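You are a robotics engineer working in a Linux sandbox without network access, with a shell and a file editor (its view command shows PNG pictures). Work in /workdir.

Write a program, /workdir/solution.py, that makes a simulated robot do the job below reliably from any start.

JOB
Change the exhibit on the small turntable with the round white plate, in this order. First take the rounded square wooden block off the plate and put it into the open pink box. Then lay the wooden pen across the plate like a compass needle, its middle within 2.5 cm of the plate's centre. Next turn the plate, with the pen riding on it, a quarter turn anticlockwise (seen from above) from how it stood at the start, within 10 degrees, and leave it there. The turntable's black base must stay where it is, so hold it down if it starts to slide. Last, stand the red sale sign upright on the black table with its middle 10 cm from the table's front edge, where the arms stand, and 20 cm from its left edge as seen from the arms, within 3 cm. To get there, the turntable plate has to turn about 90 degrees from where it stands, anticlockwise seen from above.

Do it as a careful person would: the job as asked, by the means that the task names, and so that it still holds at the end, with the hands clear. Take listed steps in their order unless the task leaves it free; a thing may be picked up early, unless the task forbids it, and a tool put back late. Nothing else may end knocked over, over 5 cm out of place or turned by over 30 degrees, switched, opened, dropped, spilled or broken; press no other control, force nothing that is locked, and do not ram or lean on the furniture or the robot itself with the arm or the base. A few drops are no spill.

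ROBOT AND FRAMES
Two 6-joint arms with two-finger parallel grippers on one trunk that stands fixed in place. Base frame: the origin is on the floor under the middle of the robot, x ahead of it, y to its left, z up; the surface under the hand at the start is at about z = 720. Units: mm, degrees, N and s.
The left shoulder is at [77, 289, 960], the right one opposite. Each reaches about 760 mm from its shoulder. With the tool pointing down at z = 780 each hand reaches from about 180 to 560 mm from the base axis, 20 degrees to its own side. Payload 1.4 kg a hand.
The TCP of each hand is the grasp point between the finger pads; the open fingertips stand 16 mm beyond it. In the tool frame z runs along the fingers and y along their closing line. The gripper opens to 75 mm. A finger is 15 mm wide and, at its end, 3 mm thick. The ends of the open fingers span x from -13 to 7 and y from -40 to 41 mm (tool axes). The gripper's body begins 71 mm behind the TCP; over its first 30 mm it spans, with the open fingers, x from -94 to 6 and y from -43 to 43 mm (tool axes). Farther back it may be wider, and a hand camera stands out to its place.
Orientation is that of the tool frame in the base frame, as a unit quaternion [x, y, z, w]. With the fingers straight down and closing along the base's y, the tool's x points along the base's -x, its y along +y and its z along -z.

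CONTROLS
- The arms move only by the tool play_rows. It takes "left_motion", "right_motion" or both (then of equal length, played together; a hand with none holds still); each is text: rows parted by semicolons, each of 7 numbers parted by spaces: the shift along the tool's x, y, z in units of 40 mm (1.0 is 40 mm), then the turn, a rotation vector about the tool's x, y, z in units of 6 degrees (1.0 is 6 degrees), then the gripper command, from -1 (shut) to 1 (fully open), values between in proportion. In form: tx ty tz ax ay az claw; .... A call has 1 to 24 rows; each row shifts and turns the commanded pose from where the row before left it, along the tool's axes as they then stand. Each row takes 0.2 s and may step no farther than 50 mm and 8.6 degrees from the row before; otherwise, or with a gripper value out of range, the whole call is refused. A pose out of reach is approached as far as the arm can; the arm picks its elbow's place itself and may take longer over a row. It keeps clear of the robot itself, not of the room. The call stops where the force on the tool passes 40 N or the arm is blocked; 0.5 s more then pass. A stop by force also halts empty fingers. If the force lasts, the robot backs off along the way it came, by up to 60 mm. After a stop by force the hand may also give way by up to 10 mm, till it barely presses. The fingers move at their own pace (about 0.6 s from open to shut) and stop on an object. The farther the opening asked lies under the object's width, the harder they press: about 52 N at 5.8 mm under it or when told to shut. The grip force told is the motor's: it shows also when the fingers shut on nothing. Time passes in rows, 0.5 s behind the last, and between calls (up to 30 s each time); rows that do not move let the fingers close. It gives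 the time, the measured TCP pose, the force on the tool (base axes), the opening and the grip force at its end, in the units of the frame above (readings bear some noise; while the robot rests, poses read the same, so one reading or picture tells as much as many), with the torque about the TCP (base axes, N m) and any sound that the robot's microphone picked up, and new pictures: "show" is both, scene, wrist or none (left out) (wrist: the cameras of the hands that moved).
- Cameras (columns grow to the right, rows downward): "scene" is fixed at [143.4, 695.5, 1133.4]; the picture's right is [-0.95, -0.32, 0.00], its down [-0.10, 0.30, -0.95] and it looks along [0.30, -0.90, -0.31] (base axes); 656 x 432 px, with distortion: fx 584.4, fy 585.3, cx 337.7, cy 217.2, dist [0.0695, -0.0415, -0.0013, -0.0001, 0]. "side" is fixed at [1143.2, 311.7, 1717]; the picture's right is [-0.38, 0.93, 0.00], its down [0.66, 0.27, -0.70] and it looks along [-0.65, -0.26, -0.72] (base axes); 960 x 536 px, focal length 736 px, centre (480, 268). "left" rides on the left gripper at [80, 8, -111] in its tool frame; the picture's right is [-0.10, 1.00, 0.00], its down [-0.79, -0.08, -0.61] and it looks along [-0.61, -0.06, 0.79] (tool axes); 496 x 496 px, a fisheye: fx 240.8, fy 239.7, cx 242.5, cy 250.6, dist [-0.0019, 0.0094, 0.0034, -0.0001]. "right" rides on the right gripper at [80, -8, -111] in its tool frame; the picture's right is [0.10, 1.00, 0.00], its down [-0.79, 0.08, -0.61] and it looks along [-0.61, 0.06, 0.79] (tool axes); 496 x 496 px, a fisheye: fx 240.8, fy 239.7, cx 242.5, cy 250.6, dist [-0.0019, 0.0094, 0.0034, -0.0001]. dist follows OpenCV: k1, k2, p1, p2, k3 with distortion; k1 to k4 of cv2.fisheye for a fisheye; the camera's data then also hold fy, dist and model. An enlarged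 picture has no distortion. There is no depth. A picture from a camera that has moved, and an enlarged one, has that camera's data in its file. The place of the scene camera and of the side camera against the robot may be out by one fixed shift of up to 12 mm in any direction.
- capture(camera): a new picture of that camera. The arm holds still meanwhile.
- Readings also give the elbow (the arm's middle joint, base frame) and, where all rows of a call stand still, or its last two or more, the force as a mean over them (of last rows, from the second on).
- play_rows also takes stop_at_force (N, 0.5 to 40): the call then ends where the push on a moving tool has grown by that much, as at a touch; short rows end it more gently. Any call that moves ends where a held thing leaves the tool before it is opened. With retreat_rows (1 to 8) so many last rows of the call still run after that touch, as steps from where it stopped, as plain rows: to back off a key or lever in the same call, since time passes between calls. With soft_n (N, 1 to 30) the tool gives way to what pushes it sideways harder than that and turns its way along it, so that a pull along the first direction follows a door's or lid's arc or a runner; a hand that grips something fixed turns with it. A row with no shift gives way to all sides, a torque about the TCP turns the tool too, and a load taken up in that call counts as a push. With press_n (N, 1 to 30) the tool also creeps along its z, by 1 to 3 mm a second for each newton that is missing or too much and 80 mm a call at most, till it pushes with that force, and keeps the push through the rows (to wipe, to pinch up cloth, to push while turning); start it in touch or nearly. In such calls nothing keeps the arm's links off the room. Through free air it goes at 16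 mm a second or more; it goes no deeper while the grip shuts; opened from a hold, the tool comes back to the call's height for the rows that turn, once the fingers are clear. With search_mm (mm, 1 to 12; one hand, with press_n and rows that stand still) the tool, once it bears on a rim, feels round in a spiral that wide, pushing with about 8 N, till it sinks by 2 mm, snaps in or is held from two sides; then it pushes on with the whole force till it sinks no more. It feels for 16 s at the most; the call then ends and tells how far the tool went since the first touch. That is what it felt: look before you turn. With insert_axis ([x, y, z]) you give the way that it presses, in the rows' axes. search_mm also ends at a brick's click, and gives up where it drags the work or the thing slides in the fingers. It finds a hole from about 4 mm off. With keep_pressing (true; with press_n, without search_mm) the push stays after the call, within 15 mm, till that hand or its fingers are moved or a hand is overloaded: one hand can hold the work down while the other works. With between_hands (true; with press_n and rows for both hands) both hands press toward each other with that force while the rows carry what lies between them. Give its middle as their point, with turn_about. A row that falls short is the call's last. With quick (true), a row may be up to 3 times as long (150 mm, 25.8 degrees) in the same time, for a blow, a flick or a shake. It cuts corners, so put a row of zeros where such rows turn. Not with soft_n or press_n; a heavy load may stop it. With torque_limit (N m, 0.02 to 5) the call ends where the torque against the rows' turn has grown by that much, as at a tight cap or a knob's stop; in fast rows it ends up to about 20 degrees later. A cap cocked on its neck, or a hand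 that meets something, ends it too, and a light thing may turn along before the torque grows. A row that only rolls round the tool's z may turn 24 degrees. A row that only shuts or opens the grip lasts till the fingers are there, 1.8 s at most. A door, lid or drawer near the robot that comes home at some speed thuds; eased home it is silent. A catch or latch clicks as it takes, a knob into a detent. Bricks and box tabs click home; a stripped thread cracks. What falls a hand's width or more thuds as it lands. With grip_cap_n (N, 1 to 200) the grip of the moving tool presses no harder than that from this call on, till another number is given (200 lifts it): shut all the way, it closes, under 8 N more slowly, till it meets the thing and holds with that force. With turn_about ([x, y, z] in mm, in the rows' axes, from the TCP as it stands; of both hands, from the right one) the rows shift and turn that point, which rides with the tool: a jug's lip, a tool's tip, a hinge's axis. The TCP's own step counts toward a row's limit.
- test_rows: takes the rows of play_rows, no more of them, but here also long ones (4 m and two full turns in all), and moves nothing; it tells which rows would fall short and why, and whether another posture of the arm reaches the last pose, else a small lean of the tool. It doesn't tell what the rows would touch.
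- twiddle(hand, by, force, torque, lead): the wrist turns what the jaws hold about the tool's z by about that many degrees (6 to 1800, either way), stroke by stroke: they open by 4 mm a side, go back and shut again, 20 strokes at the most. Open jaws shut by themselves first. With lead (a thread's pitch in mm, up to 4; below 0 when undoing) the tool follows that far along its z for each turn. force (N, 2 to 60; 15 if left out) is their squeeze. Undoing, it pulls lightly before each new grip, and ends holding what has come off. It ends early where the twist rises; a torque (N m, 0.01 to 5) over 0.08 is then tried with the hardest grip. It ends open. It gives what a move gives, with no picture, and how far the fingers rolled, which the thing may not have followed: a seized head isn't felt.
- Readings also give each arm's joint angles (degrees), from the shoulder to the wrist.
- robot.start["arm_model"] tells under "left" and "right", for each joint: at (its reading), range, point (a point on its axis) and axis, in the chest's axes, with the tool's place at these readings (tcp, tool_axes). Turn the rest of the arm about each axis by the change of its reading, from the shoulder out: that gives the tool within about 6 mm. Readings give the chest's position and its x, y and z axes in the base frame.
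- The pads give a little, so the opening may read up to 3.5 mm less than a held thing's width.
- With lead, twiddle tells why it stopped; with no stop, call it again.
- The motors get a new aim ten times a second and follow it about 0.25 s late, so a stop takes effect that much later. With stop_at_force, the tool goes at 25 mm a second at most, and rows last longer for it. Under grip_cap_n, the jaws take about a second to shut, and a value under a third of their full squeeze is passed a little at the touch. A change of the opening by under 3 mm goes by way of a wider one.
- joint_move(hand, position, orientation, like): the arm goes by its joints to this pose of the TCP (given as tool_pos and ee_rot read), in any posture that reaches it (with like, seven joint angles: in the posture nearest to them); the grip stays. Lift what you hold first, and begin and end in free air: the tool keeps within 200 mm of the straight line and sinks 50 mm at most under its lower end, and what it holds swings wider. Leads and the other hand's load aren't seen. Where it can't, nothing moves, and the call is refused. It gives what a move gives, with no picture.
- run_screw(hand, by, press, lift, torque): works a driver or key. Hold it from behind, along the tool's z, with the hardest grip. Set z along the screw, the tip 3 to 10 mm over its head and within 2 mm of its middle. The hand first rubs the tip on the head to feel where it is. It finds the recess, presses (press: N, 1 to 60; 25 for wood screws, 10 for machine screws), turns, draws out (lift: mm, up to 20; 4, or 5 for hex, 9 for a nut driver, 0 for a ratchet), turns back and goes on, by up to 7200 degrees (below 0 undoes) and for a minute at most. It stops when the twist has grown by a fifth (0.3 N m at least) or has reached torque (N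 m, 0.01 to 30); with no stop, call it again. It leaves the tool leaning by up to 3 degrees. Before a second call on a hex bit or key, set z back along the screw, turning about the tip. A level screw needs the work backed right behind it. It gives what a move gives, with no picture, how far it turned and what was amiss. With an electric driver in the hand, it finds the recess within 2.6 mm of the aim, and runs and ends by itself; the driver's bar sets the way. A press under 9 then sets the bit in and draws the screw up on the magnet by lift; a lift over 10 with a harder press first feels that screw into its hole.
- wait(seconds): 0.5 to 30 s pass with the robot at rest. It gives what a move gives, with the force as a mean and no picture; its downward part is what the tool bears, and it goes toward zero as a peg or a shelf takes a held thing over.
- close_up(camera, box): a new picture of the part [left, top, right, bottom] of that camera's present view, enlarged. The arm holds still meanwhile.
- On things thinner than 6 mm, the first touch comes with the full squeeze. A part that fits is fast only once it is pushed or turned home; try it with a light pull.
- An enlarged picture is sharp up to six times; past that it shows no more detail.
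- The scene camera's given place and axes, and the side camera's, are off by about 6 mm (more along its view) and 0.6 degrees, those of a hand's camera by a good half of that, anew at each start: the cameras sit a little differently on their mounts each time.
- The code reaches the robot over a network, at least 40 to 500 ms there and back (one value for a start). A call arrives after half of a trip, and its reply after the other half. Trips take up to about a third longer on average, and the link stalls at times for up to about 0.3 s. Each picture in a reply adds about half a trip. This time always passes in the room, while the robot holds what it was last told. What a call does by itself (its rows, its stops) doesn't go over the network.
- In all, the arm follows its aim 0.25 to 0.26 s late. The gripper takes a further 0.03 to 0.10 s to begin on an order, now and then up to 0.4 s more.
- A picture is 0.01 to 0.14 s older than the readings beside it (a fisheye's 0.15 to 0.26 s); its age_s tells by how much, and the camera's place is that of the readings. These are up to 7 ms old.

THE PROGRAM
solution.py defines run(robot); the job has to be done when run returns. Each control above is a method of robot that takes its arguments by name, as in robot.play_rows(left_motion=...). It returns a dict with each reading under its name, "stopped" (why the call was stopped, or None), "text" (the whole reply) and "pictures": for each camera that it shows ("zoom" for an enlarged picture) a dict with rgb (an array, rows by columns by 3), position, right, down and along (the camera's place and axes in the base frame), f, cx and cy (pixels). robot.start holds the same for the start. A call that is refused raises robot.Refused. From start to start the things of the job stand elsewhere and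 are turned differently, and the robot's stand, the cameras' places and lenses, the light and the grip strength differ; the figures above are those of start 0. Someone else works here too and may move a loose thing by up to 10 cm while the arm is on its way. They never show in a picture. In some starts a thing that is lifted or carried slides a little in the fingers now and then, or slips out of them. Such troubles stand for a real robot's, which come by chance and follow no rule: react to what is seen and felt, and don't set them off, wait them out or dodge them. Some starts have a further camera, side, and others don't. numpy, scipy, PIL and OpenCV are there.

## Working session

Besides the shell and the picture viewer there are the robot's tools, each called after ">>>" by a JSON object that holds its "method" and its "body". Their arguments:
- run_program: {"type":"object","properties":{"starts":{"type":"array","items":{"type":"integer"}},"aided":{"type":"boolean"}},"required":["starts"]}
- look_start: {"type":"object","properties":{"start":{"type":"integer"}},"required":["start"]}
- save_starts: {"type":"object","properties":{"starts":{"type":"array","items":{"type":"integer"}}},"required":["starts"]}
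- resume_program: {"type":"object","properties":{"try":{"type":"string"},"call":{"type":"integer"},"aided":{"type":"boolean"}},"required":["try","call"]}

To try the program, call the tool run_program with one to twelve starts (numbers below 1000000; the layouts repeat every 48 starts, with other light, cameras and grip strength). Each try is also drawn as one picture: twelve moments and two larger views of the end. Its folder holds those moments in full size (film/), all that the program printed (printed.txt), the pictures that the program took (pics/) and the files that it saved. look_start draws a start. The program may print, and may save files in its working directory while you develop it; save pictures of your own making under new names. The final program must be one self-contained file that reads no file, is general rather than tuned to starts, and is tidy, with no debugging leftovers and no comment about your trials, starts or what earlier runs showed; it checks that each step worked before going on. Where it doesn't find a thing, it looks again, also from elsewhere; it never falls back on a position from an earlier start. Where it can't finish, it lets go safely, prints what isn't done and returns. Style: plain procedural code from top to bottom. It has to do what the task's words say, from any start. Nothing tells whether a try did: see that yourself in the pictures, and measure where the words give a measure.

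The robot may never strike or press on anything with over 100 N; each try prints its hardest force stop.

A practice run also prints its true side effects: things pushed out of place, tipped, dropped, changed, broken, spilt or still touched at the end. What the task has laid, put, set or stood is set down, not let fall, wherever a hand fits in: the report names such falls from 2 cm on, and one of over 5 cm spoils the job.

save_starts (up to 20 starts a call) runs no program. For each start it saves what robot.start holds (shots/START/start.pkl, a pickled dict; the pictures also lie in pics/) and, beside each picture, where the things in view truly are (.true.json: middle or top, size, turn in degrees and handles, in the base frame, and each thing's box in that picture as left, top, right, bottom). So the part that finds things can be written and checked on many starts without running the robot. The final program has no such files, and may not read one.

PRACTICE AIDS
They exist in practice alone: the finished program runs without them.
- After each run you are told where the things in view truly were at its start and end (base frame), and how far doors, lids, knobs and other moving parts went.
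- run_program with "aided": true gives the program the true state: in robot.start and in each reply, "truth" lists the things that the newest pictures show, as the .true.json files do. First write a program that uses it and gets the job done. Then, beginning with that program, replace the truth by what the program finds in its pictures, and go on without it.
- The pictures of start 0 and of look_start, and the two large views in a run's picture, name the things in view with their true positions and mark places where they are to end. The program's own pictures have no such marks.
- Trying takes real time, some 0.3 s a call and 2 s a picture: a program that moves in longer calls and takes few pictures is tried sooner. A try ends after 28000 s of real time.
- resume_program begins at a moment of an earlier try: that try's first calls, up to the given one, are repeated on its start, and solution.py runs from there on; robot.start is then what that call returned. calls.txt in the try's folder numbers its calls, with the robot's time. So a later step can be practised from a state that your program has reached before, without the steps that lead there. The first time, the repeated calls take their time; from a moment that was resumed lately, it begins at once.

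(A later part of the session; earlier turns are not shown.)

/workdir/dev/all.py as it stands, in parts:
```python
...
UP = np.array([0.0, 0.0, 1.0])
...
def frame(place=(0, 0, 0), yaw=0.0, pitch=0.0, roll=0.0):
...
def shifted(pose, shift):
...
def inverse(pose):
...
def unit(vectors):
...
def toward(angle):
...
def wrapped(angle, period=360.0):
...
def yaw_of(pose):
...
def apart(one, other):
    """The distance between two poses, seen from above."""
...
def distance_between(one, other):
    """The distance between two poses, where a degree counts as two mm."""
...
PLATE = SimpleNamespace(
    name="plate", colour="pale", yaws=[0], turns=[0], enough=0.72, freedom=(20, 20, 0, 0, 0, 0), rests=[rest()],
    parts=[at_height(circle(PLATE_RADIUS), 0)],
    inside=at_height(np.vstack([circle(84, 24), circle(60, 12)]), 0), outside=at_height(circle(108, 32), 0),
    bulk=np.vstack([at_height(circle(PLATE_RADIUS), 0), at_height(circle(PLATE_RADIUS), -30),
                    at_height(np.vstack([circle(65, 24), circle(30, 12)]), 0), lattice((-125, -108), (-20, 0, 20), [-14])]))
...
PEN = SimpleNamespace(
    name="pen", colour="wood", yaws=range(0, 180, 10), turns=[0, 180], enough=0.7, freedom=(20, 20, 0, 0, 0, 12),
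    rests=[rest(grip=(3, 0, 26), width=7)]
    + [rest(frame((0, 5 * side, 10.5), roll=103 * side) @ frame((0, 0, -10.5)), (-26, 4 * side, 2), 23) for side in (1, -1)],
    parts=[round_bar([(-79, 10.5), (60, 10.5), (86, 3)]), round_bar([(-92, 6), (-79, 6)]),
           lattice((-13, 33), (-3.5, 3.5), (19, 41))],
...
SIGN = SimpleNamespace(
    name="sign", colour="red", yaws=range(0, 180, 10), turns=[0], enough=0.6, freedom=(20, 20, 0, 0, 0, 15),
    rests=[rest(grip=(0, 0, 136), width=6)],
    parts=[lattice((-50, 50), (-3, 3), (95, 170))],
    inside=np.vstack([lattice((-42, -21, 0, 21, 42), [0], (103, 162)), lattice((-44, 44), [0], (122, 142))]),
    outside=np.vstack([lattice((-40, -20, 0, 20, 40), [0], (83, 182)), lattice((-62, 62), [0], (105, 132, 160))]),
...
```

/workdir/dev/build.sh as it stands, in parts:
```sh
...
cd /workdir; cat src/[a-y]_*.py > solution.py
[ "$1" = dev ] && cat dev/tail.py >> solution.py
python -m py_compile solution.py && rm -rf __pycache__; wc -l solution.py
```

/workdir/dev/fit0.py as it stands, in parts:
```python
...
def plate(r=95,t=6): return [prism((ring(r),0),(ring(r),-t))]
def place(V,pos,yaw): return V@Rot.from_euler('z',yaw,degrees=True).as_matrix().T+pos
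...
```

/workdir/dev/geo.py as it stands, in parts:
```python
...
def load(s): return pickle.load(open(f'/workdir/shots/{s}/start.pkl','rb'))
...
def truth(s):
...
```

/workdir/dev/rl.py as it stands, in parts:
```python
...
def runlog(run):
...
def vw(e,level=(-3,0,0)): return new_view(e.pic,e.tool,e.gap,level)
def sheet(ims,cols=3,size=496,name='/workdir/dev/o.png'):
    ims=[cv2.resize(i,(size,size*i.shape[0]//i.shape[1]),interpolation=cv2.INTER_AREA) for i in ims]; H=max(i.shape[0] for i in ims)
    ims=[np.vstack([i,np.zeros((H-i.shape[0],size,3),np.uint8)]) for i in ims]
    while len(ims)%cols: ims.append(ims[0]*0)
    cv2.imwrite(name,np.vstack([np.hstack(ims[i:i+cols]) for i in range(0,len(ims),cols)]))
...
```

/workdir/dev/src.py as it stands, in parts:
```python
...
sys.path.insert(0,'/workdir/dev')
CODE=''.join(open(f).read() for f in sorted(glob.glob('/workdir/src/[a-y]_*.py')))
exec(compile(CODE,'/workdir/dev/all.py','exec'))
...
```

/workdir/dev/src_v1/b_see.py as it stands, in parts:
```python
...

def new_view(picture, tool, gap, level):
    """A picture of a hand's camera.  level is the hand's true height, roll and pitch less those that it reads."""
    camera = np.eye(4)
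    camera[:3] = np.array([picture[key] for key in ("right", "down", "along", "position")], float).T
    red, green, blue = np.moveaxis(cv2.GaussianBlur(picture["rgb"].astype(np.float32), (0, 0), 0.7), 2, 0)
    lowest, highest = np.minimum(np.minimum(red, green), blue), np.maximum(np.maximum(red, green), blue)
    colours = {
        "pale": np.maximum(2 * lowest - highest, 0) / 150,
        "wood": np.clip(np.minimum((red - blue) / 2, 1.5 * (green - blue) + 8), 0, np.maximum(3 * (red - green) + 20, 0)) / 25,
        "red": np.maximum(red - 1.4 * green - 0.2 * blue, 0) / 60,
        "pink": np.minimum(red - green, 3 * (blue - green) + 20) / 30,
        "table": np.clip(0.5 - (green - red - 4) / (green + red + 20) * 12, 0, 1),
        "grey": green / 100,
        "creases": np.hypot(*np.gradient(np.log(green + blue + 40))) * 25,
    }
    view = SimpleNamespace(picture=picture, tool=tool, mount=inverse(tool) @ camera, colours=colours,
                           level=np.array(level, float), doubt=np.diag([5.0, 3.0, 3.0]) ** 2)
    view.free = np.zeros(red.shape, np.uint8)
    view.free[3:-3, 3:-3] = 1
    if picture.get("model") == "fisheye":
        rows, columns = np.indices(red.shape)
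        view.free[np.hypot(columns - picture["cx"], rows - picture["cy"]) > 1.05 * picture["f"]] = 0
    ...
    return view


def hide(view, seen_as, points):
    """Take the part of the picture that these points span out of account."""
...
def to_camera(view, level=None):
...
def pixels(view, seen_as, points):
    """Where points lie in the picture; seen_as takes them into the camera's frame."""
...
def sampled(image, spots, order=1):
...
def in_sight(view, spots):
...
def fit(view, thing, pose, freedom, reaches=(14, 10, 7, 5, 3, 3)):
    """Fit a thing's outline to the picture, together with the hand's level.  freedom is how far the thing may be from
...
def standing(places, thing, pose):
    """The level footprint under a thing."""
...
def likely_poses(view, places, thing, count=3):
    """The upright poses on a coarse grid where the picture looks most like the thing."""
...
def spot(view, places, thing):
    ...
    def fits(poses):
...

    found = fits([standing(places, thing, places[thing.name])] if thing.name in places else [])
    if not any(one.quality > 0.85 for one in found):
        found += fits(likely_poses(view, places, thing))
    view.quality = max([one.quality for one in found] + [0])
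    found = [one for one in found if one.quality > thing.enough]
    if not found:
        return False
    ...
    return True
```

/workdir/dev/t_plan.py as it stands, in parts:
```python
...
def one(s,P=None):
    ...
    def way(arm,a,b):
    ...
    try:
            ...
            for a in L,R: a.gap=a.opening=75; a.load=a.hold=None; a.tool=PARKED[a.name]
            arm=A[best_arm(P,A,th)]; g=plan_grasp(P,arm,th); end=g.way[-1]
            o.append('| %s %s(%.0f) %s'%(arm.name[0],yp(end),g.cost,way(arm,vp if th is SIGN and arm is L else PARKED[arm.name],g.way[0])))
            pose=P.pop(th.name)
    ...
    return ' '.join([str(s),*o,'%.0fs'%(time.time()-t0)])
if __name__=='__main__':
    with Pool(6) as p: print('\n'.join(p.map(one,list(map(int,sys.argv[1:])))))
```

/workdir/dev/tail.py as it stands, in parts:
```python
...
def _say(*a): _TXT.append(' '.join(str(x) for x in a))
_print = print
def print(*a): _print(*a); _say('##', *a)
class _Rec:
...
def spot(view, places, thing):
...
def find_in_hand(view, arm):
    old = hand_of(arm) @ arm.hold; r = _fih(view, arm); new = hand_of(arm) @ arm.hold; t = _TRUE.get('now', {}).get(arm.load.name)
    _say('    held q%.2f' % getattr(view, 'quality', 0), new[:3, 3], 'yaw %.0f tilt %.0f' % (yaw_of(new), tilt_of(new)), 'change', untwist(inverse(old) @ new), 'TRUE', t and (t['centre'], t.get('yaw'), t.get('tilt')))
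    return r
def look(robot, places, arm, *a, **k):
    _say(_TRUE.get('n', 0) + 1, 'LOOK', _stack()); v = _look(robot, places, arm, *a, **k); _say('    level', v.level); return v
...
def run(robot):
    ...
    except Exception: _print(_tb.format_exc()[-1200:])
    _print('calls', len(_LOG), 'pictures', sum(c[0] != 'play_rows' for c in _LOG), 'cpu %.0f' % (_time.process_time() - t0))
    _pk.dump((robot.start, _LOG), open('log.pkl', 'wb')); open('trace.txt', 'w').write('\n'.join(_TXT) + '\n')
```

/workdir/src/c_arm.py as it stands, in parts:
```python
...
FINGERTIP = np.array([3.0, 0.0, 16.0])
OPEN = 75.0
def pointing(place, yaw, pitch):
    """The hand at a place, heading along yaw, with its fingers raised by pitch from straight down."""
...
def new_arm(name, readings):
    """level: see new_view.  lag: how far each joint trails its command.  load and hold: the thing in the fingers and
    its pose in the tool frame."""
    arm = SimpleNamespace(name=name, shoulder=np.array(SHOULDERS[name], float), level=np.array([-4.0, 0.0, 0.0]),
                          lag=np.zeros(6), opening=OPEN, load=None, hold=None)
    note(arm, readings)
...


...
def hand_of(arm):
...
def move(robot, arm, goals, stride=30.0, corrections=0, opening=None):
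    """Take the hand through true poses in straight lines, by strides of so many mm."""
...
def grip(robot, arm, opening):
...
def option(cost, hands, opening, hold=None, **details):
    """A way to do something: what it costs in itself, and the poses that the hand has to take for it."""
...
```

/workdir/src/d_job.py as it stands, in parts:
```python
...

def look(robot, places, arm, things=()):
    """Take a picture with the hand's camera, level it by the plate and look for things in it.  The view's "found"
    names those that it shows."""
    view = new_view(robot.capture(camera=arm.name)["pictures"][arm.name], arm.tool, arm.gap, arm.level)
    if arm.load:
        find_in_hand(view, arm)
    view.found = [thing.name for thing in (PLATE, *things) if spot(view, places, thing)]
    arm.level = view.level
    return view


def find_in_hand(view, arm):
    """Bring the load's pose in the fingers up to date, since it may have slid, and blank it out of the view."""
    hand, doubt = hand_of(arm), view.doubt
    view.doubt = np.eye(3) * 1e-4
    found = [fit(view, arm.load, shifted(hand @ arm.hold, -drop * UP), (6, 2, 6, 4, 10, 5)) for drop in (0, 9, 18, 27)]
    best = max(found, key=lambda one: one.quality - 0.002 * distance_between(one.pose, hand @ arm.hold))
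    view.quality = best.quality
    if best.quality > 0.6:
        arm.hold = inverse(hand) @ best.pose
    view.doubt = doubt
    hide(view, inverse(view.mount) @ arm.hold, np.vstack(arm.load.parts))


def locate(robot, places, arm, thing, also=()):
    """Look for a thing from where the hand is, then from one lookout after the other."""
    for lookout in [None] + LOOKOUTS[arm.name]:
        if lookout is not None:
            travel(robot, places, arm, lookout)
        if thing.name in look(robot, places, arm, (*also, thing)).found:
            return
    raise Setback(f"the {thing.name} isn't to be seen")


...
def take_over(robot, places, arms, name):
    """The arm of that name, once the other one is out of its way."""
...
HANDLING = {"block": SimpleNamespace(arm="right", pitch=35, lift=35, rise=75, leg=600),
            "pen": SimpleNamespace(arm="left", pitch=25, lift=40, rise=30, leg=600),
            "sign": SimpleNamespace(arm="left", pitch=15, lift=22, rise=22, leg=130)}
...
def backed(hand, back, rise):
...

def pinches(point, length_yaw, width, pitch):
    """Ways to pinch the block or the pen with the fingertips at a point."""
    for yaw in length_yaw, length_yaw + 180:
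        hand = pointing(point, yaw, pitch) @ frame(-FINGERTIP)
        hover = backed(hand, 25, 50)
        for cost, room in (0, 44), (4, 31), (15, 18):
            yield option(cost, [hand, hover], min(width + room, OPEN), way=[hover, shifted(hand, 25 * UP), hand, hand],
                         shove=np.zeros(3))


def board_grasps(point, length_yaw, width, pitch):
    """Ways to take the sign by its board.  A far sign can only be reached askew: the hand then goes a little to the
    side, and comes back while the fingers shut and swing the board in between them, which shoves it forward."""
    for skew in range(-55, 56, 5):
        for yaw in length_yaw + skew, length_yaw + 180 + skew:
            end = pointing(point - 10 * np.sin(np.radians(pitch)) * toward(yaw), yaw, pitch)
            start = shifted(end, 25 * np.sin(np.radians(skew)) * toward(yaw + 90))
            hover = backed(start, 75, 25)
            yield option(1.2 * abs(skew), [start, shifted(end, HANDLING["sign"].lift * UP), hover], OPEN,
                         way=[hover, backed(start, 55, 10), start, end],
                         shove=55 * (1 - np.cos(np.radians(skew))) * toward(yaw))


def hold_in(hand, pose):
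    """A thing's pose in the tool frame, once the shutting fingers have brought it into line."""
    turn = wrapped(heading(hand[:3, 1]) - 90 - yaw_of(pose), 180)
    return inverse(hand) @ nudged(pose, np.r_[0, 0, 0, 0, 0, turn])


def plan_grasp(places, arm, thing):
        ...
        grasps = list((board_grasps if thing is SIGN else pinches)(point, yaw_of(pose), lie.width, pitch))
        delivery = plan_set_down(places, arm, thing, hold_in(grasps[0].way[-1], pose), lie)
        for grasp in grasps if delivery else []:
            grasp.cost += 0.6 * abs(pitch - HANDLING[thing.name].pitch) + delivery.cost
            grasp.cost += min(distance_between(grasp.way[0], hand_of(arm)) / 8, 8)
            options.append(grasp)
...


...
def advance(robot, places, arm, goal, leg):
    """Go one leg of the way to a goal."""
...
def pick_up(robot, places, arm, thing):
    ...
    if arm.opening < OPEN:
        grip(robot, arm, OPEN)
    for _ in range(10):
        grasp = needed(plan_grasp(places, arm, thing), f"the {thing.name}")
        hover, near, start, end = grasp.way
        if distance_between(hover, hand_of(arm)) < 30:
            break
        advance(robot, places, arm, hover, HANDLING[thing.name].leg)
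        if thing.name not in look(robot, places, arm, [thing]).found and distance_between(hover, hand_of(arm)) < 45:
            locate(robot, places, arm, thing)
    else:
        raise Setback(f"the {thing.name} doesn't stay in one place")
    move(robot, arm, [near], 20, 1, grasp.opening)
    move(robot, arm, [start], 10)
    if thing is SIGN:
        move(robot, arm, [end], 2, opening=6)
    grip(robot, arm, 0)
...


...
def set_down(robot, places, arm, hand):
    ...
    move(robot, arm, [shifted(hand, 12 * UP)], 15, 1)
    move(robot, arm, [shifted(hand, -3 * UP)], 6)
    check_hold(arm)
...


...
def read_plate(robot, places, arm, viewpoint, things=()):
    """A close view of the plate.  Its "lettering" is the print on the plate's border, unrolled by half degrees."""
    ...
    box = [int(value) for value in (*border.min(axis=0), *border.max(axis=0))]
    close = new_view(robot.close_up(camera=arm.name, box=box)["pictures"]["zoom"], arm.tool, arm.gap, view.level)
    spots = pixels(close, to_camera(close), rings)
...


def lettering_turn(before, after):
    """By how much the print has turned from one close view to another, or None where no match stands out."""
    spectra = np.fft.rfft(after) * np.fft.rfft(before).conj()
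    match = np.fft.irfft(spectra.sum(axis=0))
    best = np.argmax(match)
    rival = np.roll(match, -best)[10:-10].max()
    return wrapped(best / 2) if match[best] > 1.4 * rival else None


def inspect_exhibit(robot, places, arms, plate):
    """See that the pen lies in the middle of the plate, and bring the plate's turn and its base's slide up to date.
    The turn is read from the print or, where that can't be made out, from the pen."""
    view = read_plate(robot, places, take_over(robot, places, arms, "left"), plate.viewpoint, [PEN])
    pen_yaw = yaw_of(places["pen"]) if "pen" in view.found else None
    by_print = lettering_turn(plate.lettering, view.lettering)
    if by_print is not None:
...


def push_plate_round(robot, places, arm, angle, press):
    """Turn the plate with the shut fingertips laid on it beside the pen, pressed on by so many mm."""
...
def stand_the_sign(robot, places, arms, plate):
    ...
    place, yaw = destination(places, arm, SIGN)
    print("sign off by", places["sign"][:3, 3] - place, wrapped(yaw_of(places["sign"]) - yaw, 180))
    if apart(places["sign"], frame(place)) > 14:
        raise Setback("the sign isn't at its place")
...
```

```bash
cd /workdir; python - <<'EOF'
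def sub(p,pairs):
    s=open(p).read()
    for a,b in pairs:
        assert s.count(a)==1,(p,a,s.count(a))
        s=s.replace(a,b)
    open(p,'w').write(s)
def block(p,a,b,new):
    s=open(p).read(); i=s.index(a); j=s.index(b,i) if b else len(s); open(p,'w').write(s[:i]+new+s[j:])
sub('src/b_see.py',[
('''def new_view(picture, tool, gap, level):
    """A picture of a hand's camera.  level is the hand's true height, roll and pitch less those that it reads."""
''','''def woodiness(red, green, blue):
    return np.clip(np.minimum((red - blue) / 2, 1.5 * (green - blue) + 8), 0, np.maximum(3 * (red - green) + 20, 0)) / 25


def new_view(picture, tool, gap, level, white=(1, 1, 1)):
    """A picture of a hand's camera.  level is the hand's true height, roll and pitch less those that it reads, and
    white the camera's colour cast."""
'''),
('''np.clip(np.minimum((red - blue) / 2, 1.5 * (green - blue) + 8), 0, np.maximum(3 * (red - green) + 20, 0)) / 25,
''','''woodiness(red / white[0], green, blue / white[2]),
'''),
('''    if not any(one.quality > 0.85 for one in found):
        found += fits(likely_poses(view, places, thing))
''','''    if not any(one.quality > 0.85 for one in found):
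        found += fits(likely_poses(view, places, thing))
    if found and len(thing.turns) > 1:
        found += fits([standing(places, thing, max(found, key=lambda one: one.quality).pose)])
'''),
])
open('src/b_see.py','a').write('''

def colour_cast(view, places):
    """The colour of the white plate in the picture, against its green."""
    spots = pixels(view, to_camera(view) @ places["plate"], PLATE.inside)
    columns, rows = spots[in_sight(view, spots)].astype(int).T
    colour = np.median(view.picture["rgb"][rows, columns], axis=0)
    return np.clip(colour / colour[1], 0.85, 1.15)
''')
sub('src/c_arm.py',[('''level=np.array([-4.0, 0.0, 0.0]),
                          lag=''','''level=np.array([-4.0, 0.0, 0.0]),
                          white=np.ones(3), lag='''),('"""level: see','"""level and white: see')])
p='src/d_job.py'
block(p,'def look(','def locate(','''def look(robot, places, arm, things=()):
    """Take a picture with the hand's camera, level it by the plate and look for things in it.  The view's "found"
    names those that it shows."""
    view = new_view(robot.capture(camera=arm.name)["pictures"][arm.name], arm.tool, arm.gap, arm.level, arm.white)
    if arm.load:
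        find_in_hand(view, arm)
    view.found = [thing.name for thing in (PLATE, *things) if spot(view, places, thing)]
    if "plate" in view.found:
        arm.white = colour_cast(view, places)
    arm.level = view.level
    return view


def find_in_hand(view, arm):
    """Bring the load's pose in the fingers up to date, and blank it out of the view.  It counts as having slid down or
    swung only where that fits the picture plainly better."""
    hand, doubt = hand_of(arm), view.doubt
    view.doubt = np.eye(3) * 1e-4
    best = fit(view, arm.load, hand @ arm.hold, (10, 3, 0, 0, 0, 3))
    freedom = (6, 3, 6, 0, 0, 3) if arm.load is SIGN else (6, 3, 6, 3, 10, 3)
    slid = max((fit(view, arm.load, shifted(hand @ arm.hold, -drop * UP), freedom) for drop in (0, 9, 18, 27)),
               key=lambda one: one.quality)
    view.quality = (best.quality, slid.quality)
    if slid.quality > best.quality + 0.1:
        best = slid
    if best.quality > 0.6:
        arm.hold = inverse(hand) @ best.pose
    view.doubt = doubt
    hide(view, inverse(view.mount) @ arm.hold, np.vstack(arm.load.parts))


''')
block(p,'def pinches(','def hold_in(','''def pinches(point, length_yaw, width, pitch):
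    """Ways to pinch the block or the pen with the fingertips at a point.  From "hover" the hand takes a last look,
    then it goes by "approach" to "start" and shuts at "end"."""
    for yaw in length_yaw, length_yaw + 180:
        hand = pointing(point, yaw, pitch) @ frame(-FINGERTIP)
        hover = backed(hand, 25, 50)
        for cost, room in (0, 44), (4, 31), (15, 18):
            yield option(cost, [hand, hover], min(width + room, OPEN), hover=hover, approach=[shifted(hand, 25 * UP)],
                         start=hand, end=hand, shove=np.zeros(3))


def board_grasps(point, length_yaw, width, pitch):
    """Ways to take the sign by its board.  A far sign can only be reached askew: the hand then goes a little to the
    side, and comes back while the fingers shut and swing the board in between them, which shoves it forward.  The last
    look is always taken from one side, since the board's edge alone tells little."""
    for skew in range(-55, 56, 5):
        sine = np.sin(np.radians(skew))
        for yaw in length_yaw + skew, length_yaw + 180 + skew:
            end = pointing(point - 10 * np.sin(np.radians(pitch)) * toward(yaw), yaw, pitch)
            start = shifted(end, 25 * sine * toward(yaw + 90))
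            approach = [backed(start, 75, 30), backed(start, 55, 10)]
            for aside in (165 * sine - 85, 165 * sine + 85) if abs(skew) < 30 else (0,):
                hover = shifted(approach[0], aside * toward(yaw + 90))
                yield option(1.2 * abs(skew) + abs(aside) / 15, [start, shifted(end, 22 * UP), hover], OPEN, hover=hover,
                             approach=approach, start=start, end=end,
                             shove=50 * (1 - np.cos(np.radians(skew))) * toward(yaw))


''')
sub(p,[('grasps[0].way[-1]','grasps[0].end'),('distance_between(grasp.way[0], hand_of(arm)) / 8, 8)','distance_between(grasp.hover, hand_of(arm)) / 6, 10)'),
('''        hover, near, start, end = grasp.way
        if distance_between(hover, hand_of(arm)) < 30:
            break
        advance(robot, places, arm, hover, HANDLING[thing.name].leg)
        if thing.name not in look(robot, places, arm, [thing]).found and distance_between(hover, hand_of(arm)) < 45:
            locate(robot, places, arm, thing)
''','''        if seen and distance_between(grasp.hover, hand_of(arm)) < 35:
            break
        advance(robot, places, arm, grasp.hover, HANDLING[thing.name].leg)
        seen = thing.name in look(robot, places, arm, [thing]).found
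        if not seen and distance_between(grasp.hover, hand_of(arm)) < 45:
            locate(robot, places, arm, thing)
'''),
('''        grip(robot, arm, OPEN)
    for _ in range(10):''','''        grip(robot, arm, OPEN)
    seen = False
    for _ in range(12):'''),
('''    move(robot, arm, [near], 20, 1, grasp.opening)
    move(robot, arm, [start], 10)
    if thing is SIGN:
        move(robot, arm, [end], 2, opening=6)''','''    move(robot, arm, grasp.approach, 20, 1, grasp.opening)
    move(robot, arm, [grasp.start], 10)
    if thing is SIGN:
        move(robot, arm, [grasp.end], 2, opening=6)'''),
('shifted(hand, -3 * UP)], 6)','shifted(hand, -1 * UP)], 6)'),
('''    if apart(places["sign"], frame(place)) > 14:''','''    if apart(places["sign"], frame(place)) > 14 or abs(wrapped(yaw_of(places["sign"]) - yaw, 180)) > 25:'''),
])
block(p,'    close = new_view(robot.close_up','def push_plate_round','''    picture = robot.close_up(camera=arm.name, box=box)["pictures"]["zoom"]
    close = new_view(picture, arm.tool, arm.gap, arm.level, arm.white)
    spots = pixels(close, to_camera(close), rings)
    grey = gaussian_filter(sampled(close.colours["grey"], spots), 1, mode=("nearest", "wrap"))
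    paper = grey_closing(grey, size=(11, 9), mode=("nearest", "wrap"))
    wood = gaussian_filter(sampled(close.colours["wood"], spots), 1.5, mode=("nearest", "wrap"))
    covered = (wood > np.median(wood) + 0.35) | (paper < 0.6 * np.median(paper)) | ~in_sight(close, spots)
    ink = np.minimum(1 - grey / paper, 0.15) * ~grey_dilation(covered, size=(9, 11), mode=("nearest", "wrap"))
    view.lettering = gaussian_filter(ink, 0.8, mode="wrap") - gaussian_filter(ink, (2, 8), mode="wrap")
    return view


def lettering_turn(before, after, expected, leeway):
    """By how much the print has turned from one close view to another, or None where no good match stands out within
    the leeway."""
    turns = expected + np.arange(-leeway, leeway + 0.1, 0.5)
    peak = np.argmax(gaussian_filter1d((before ** 2).sum(axis=0), 20, mode="wrap"))
    columns = peak + np.arange(-50, 51)
    word = unit(before[4:-4, columns % 720].ravel())
    match = np.array([max(word @ unit(after[rise:rise - 8 or None, (columns + round(2 * turn)) % 720].ravel())
                          for rise in range(9)) for turn in turns])
    best = np.argmax(match)
    rival = match[np.abs(turns - turns[best]) > 4].max()
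    lettering_turn.score = match[best], rival
    return turns[best] if match[best] > max(0.4, 1.25 * rival) else None


def inspect_exhibit(robot, places, arms, plate):
    """See how far the pen lies from the middle of the plate, and bring the plate's turn and its base's slide up to date.
    The turn is followed by the pen that rides on the plate, and set right by the print where that can be made out."""
    view = read_plate(robot, places, take_over(robot, places, arms, "left"), plate.viewpoint, [PEN])
    pen_yaw = yaw_of(places["pen"]) if "pen" in view.found else None
    if pen_yaw is not None and plate.pen_yaw is not None:
        plate.turned += wrapped(pen_yaw - plate.pen_yaw - plate.pushed / 2, 180) + plate.pushed / 2
    by_print = lettering_turn(plate.lettering, view.lettering, round(plate.turned), 179)
    print("inspect", by_print, np.round(lettering_turn.score, 2).tolist(), round(plate.turned, 1), end=" ")
    if by_print is not None:
        plate.turned = by_print
    plate.pen_yaw, plate.pushed, plate.slid = pen_yaw, 0.0, apart(places["plate"], plate.home)
    plate.pen_off = np.inf if pen_yaw is None else apart(places["pen"], places["plate"])
    print("slid %.1f" % plate.slid, "pen off %.1f" % plate.pen_off)


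''')
sub('dev/tail.py',[("def print(*a): _print(*a); _say('##', *a)","def print(*a, **k): _print(*a, **k); _say('##', *a)"),("'    held q%.2f' % getattr(view, 'quality', 0)","'    held q%.2f/%.2f' % view.quality")])
sub('dev/t_plan.py',[('g.way[-1]','g.end'),('g.way[0]','g.hover')])
EOF
cat > dev/t_let.py <<'EOF'
exec(open('/workdir/dev/rl.py').read().replace("__name__=='__main__'","False"))
class Fake:
    def __init__(s,E,n): s.E,s.n=E,n
    def capture(s,camera): return {'pictures':{camera:s.E[s.n-1].pic}}
    def close_up(s,camera,box): return {'pictures':{'zoom':s.E[s.n].pic}}
def travel(*a,**k): pass
def reads(r):
    E=runlog(r); Z=[n for n in E if E[n].zoom]; out=[]; places={}
    arm=SimpleNamespace(name='left',level=np.array([-6.,0,0]),load=None,white=np.ones(3))
    for n in Z:
        arm.tool,arm.gap=E[n].tool,E[n].gap
        for _ in range(2): v=read_plate(Fake(E,n),places,arm,None,[])
        out.append((n,float(E[n].truth['plate']['now']),v,dict(places)))
    return out
if __name__=='__main__':
  rows=[]
  for r in sys.argv[1:]:
    R=reads(r); o=[]
    for n,t,v,P in R[1:]:
        a=lettering_turn(R[0][2].lettering,v.lettering,0,179); o.append('%.0f:%s(%.2f/%.2f)'%(t,'--' if a is None else '%+.1f'%wrapped(a-t),*lettering_turn.score))
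    print(r,*o)
    for n,t,v,P in (R[0],R[min(4,len(R)-1)]):
        im=np.clip(200-v.lettering*2000,0,255).astype(np.uint8); im=cv2.resize(im,None,fx=1.5,fy=1.2); cv2.putText(im,'%s %d %s'%(r,n,t),(2,14),0,0.5,0,1); rows+=[im,im[:2]*0]
  cv2.imwrite('/workdir/dev/o.png',np.vstack(rows))
EOF
python dev/t_let.py 012_start{26,33,3,9,44,31} 011_start{0,31}
```

```text
012_start26 -6:-0.3(0.98/0.25) -6:-0.3(0.97/0.28) 82:+0.2(0.90/0.28) 56:-0.4(0.95/0.29) 56:+0.1(0.93/0.28)
012_start33 -7:+0.3(0.92/0.28) -7:+0.3(0.95/0.28) 71:+0.6(0.85/0.33) 79:+0.6(0.86/0.32) 79:+0.6(0.87/0.32) 53:+0.5(0.92/0.29) 79:+0.3(0.87/0.34) 199:-0.8(0.80/0.34)
012_start3 0:+0.3(0.98/0.28) 0:+0.3(0.97/0.27) 81:+0.4(0.86/0.34) 88:+0.4(0.87/0.33) 88:-0.1(0.87/0.34)
012_start9 1:+0.2(0.99/0.31) 1:+0.2(0.98/0.32) 83:+0.2(0.88/0.31) 88:+0.4(0.90/0.30) 88:+0.4(0.91/0.29)
012_start44 0:+0.2(0.98/0.28) 0:+0.2(0.98/0.27) 92:+0.5(0.74/0.37) 92:+0.0(0.76/0.38)
012_start31 2:+0.4(0.98/0.23) 2:+0.4(0.99/0.24) 81:-0.4(0.90/0.30) 91:+0.3(0.91/0.28) 91:+0.3(0.91/0.30)
011_start0 -0:+0.5(0.96/0.25) -0:+0.5(0.95/0.25) 84:+0.5(0.90/0.31) 91:+0.4(0.87/0.34)
011_start31 11:+0.2(0.92/0.28) 11:+0.2(0.96/0.27) 79:+0.2(0.91/0.30) 88:+0.6(0.90/0.29)
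```

View /workdir/dev/o.png

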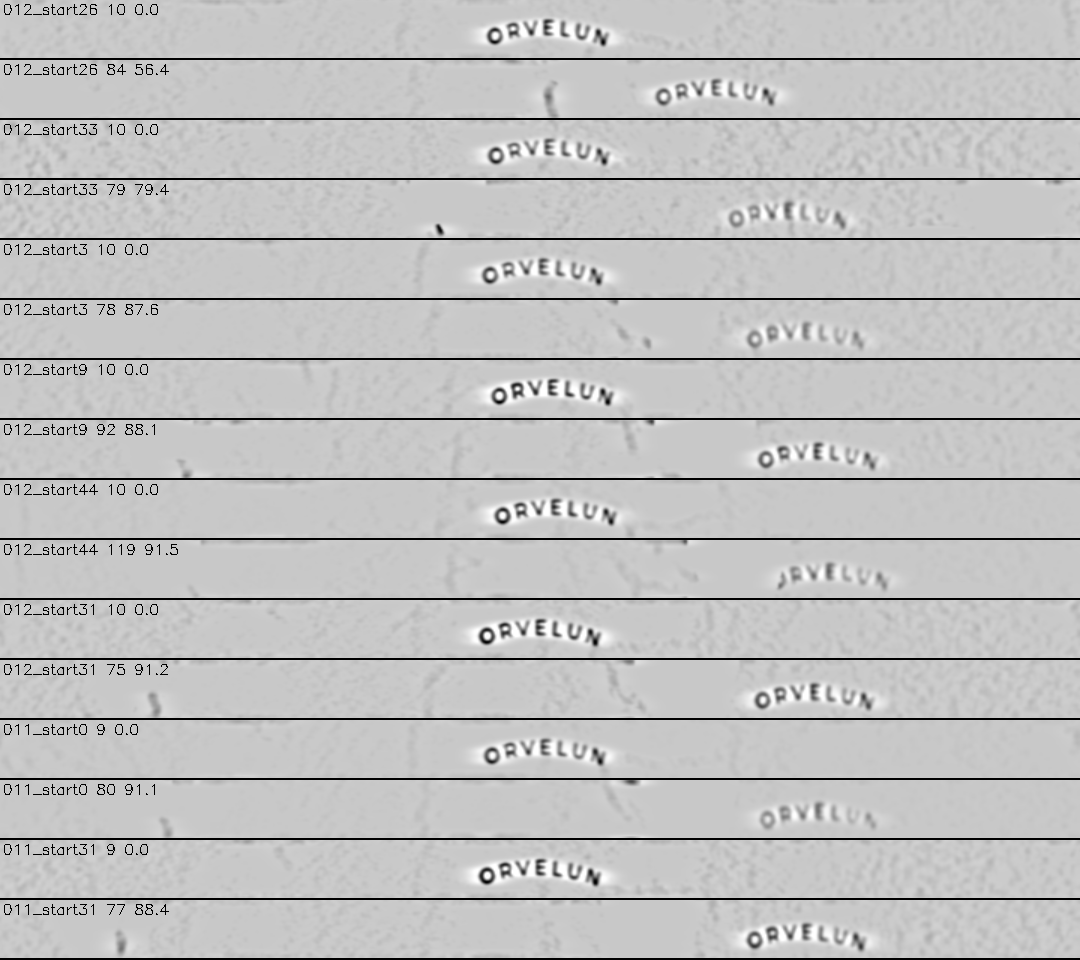

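```bash
cd /workdir; cat > dev/ed.py <<'EOF'
def sub(p,pairs):
    s=open(p).read()
    for a,b in pairs:
        assert s.count(a)==1,(p,a,s.count(a))
        s=s.replace(a,b)
    open(p,'w').write(s)
def block(p,a,b,new):
    s=open(p).read(); i=s.index(a); j=s.index(b,i) if b else len(s); open(p,'w').write(s[:i]+new+s[j:])
A,B,C,D=('/workdir/src/'+n for n in('a_head.py','b_see.py','c_arm.py','d_job.py'))
EOF
python - <<'EOF'
exec(open('/workdir/dev/ed.py').read())
block(D,'def lettering_turn','def inspect_exhibit','''def lettering_turn(before, after):
    """By how much the print has turned from one close view to another, or None where no good match stands out."""
    turns = np.arange(-90, 270, 0.5)
    columns = np.argmax(gaussian_filter1d((before ** 2).sum(axis=0), 20, mode="wrap")) + np.arange(-50, 51)
    word = unit(before[4:-4, columns % 720].ravel())
    match = np.array([max(word @ unit(after[row:row + len(before) - 8, (columns + round(2 * turn)) % 720].ravel())
                          for row in range(9)) for turn in turns])
    best = np.argmax(match)
    rival = match[np.abs(wrapped(turns - turns[best])) > 4].max()
    return turns[best] if match[best] > max(0.5, 1.4 * rival) else None


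''')
sub(D,[('view.lettering, round(plate.turned), 179)','view.lettering)'),('''    print("inspect", by_print, np.round(lettering_turn.score, 2).tolist(), round(plate.turned, 1), end=" ")
''','''    if by_print is None or abs(by_print - plate.turned) > 5:
        print("inspect", by_print, round(plate.turned, 1))
'''),('''    print("slid %.1f" % plate.slid, "pen off %.1f" % plate.pen_off)
''',''),('''    print("sign off by", places["sign"][:3, 3] - place, wrapped(yaw_of(places["sign"]) - yaw, 180))
''','''    print("sign off by", (places["sign"][:2, 3] - place[:2]).round(), round(wrapped(yaw_of(places["sign"]) - yaw, 180)))
''')])
EOF
dev/build.sh dev
```

```text
1147 solution.py
```

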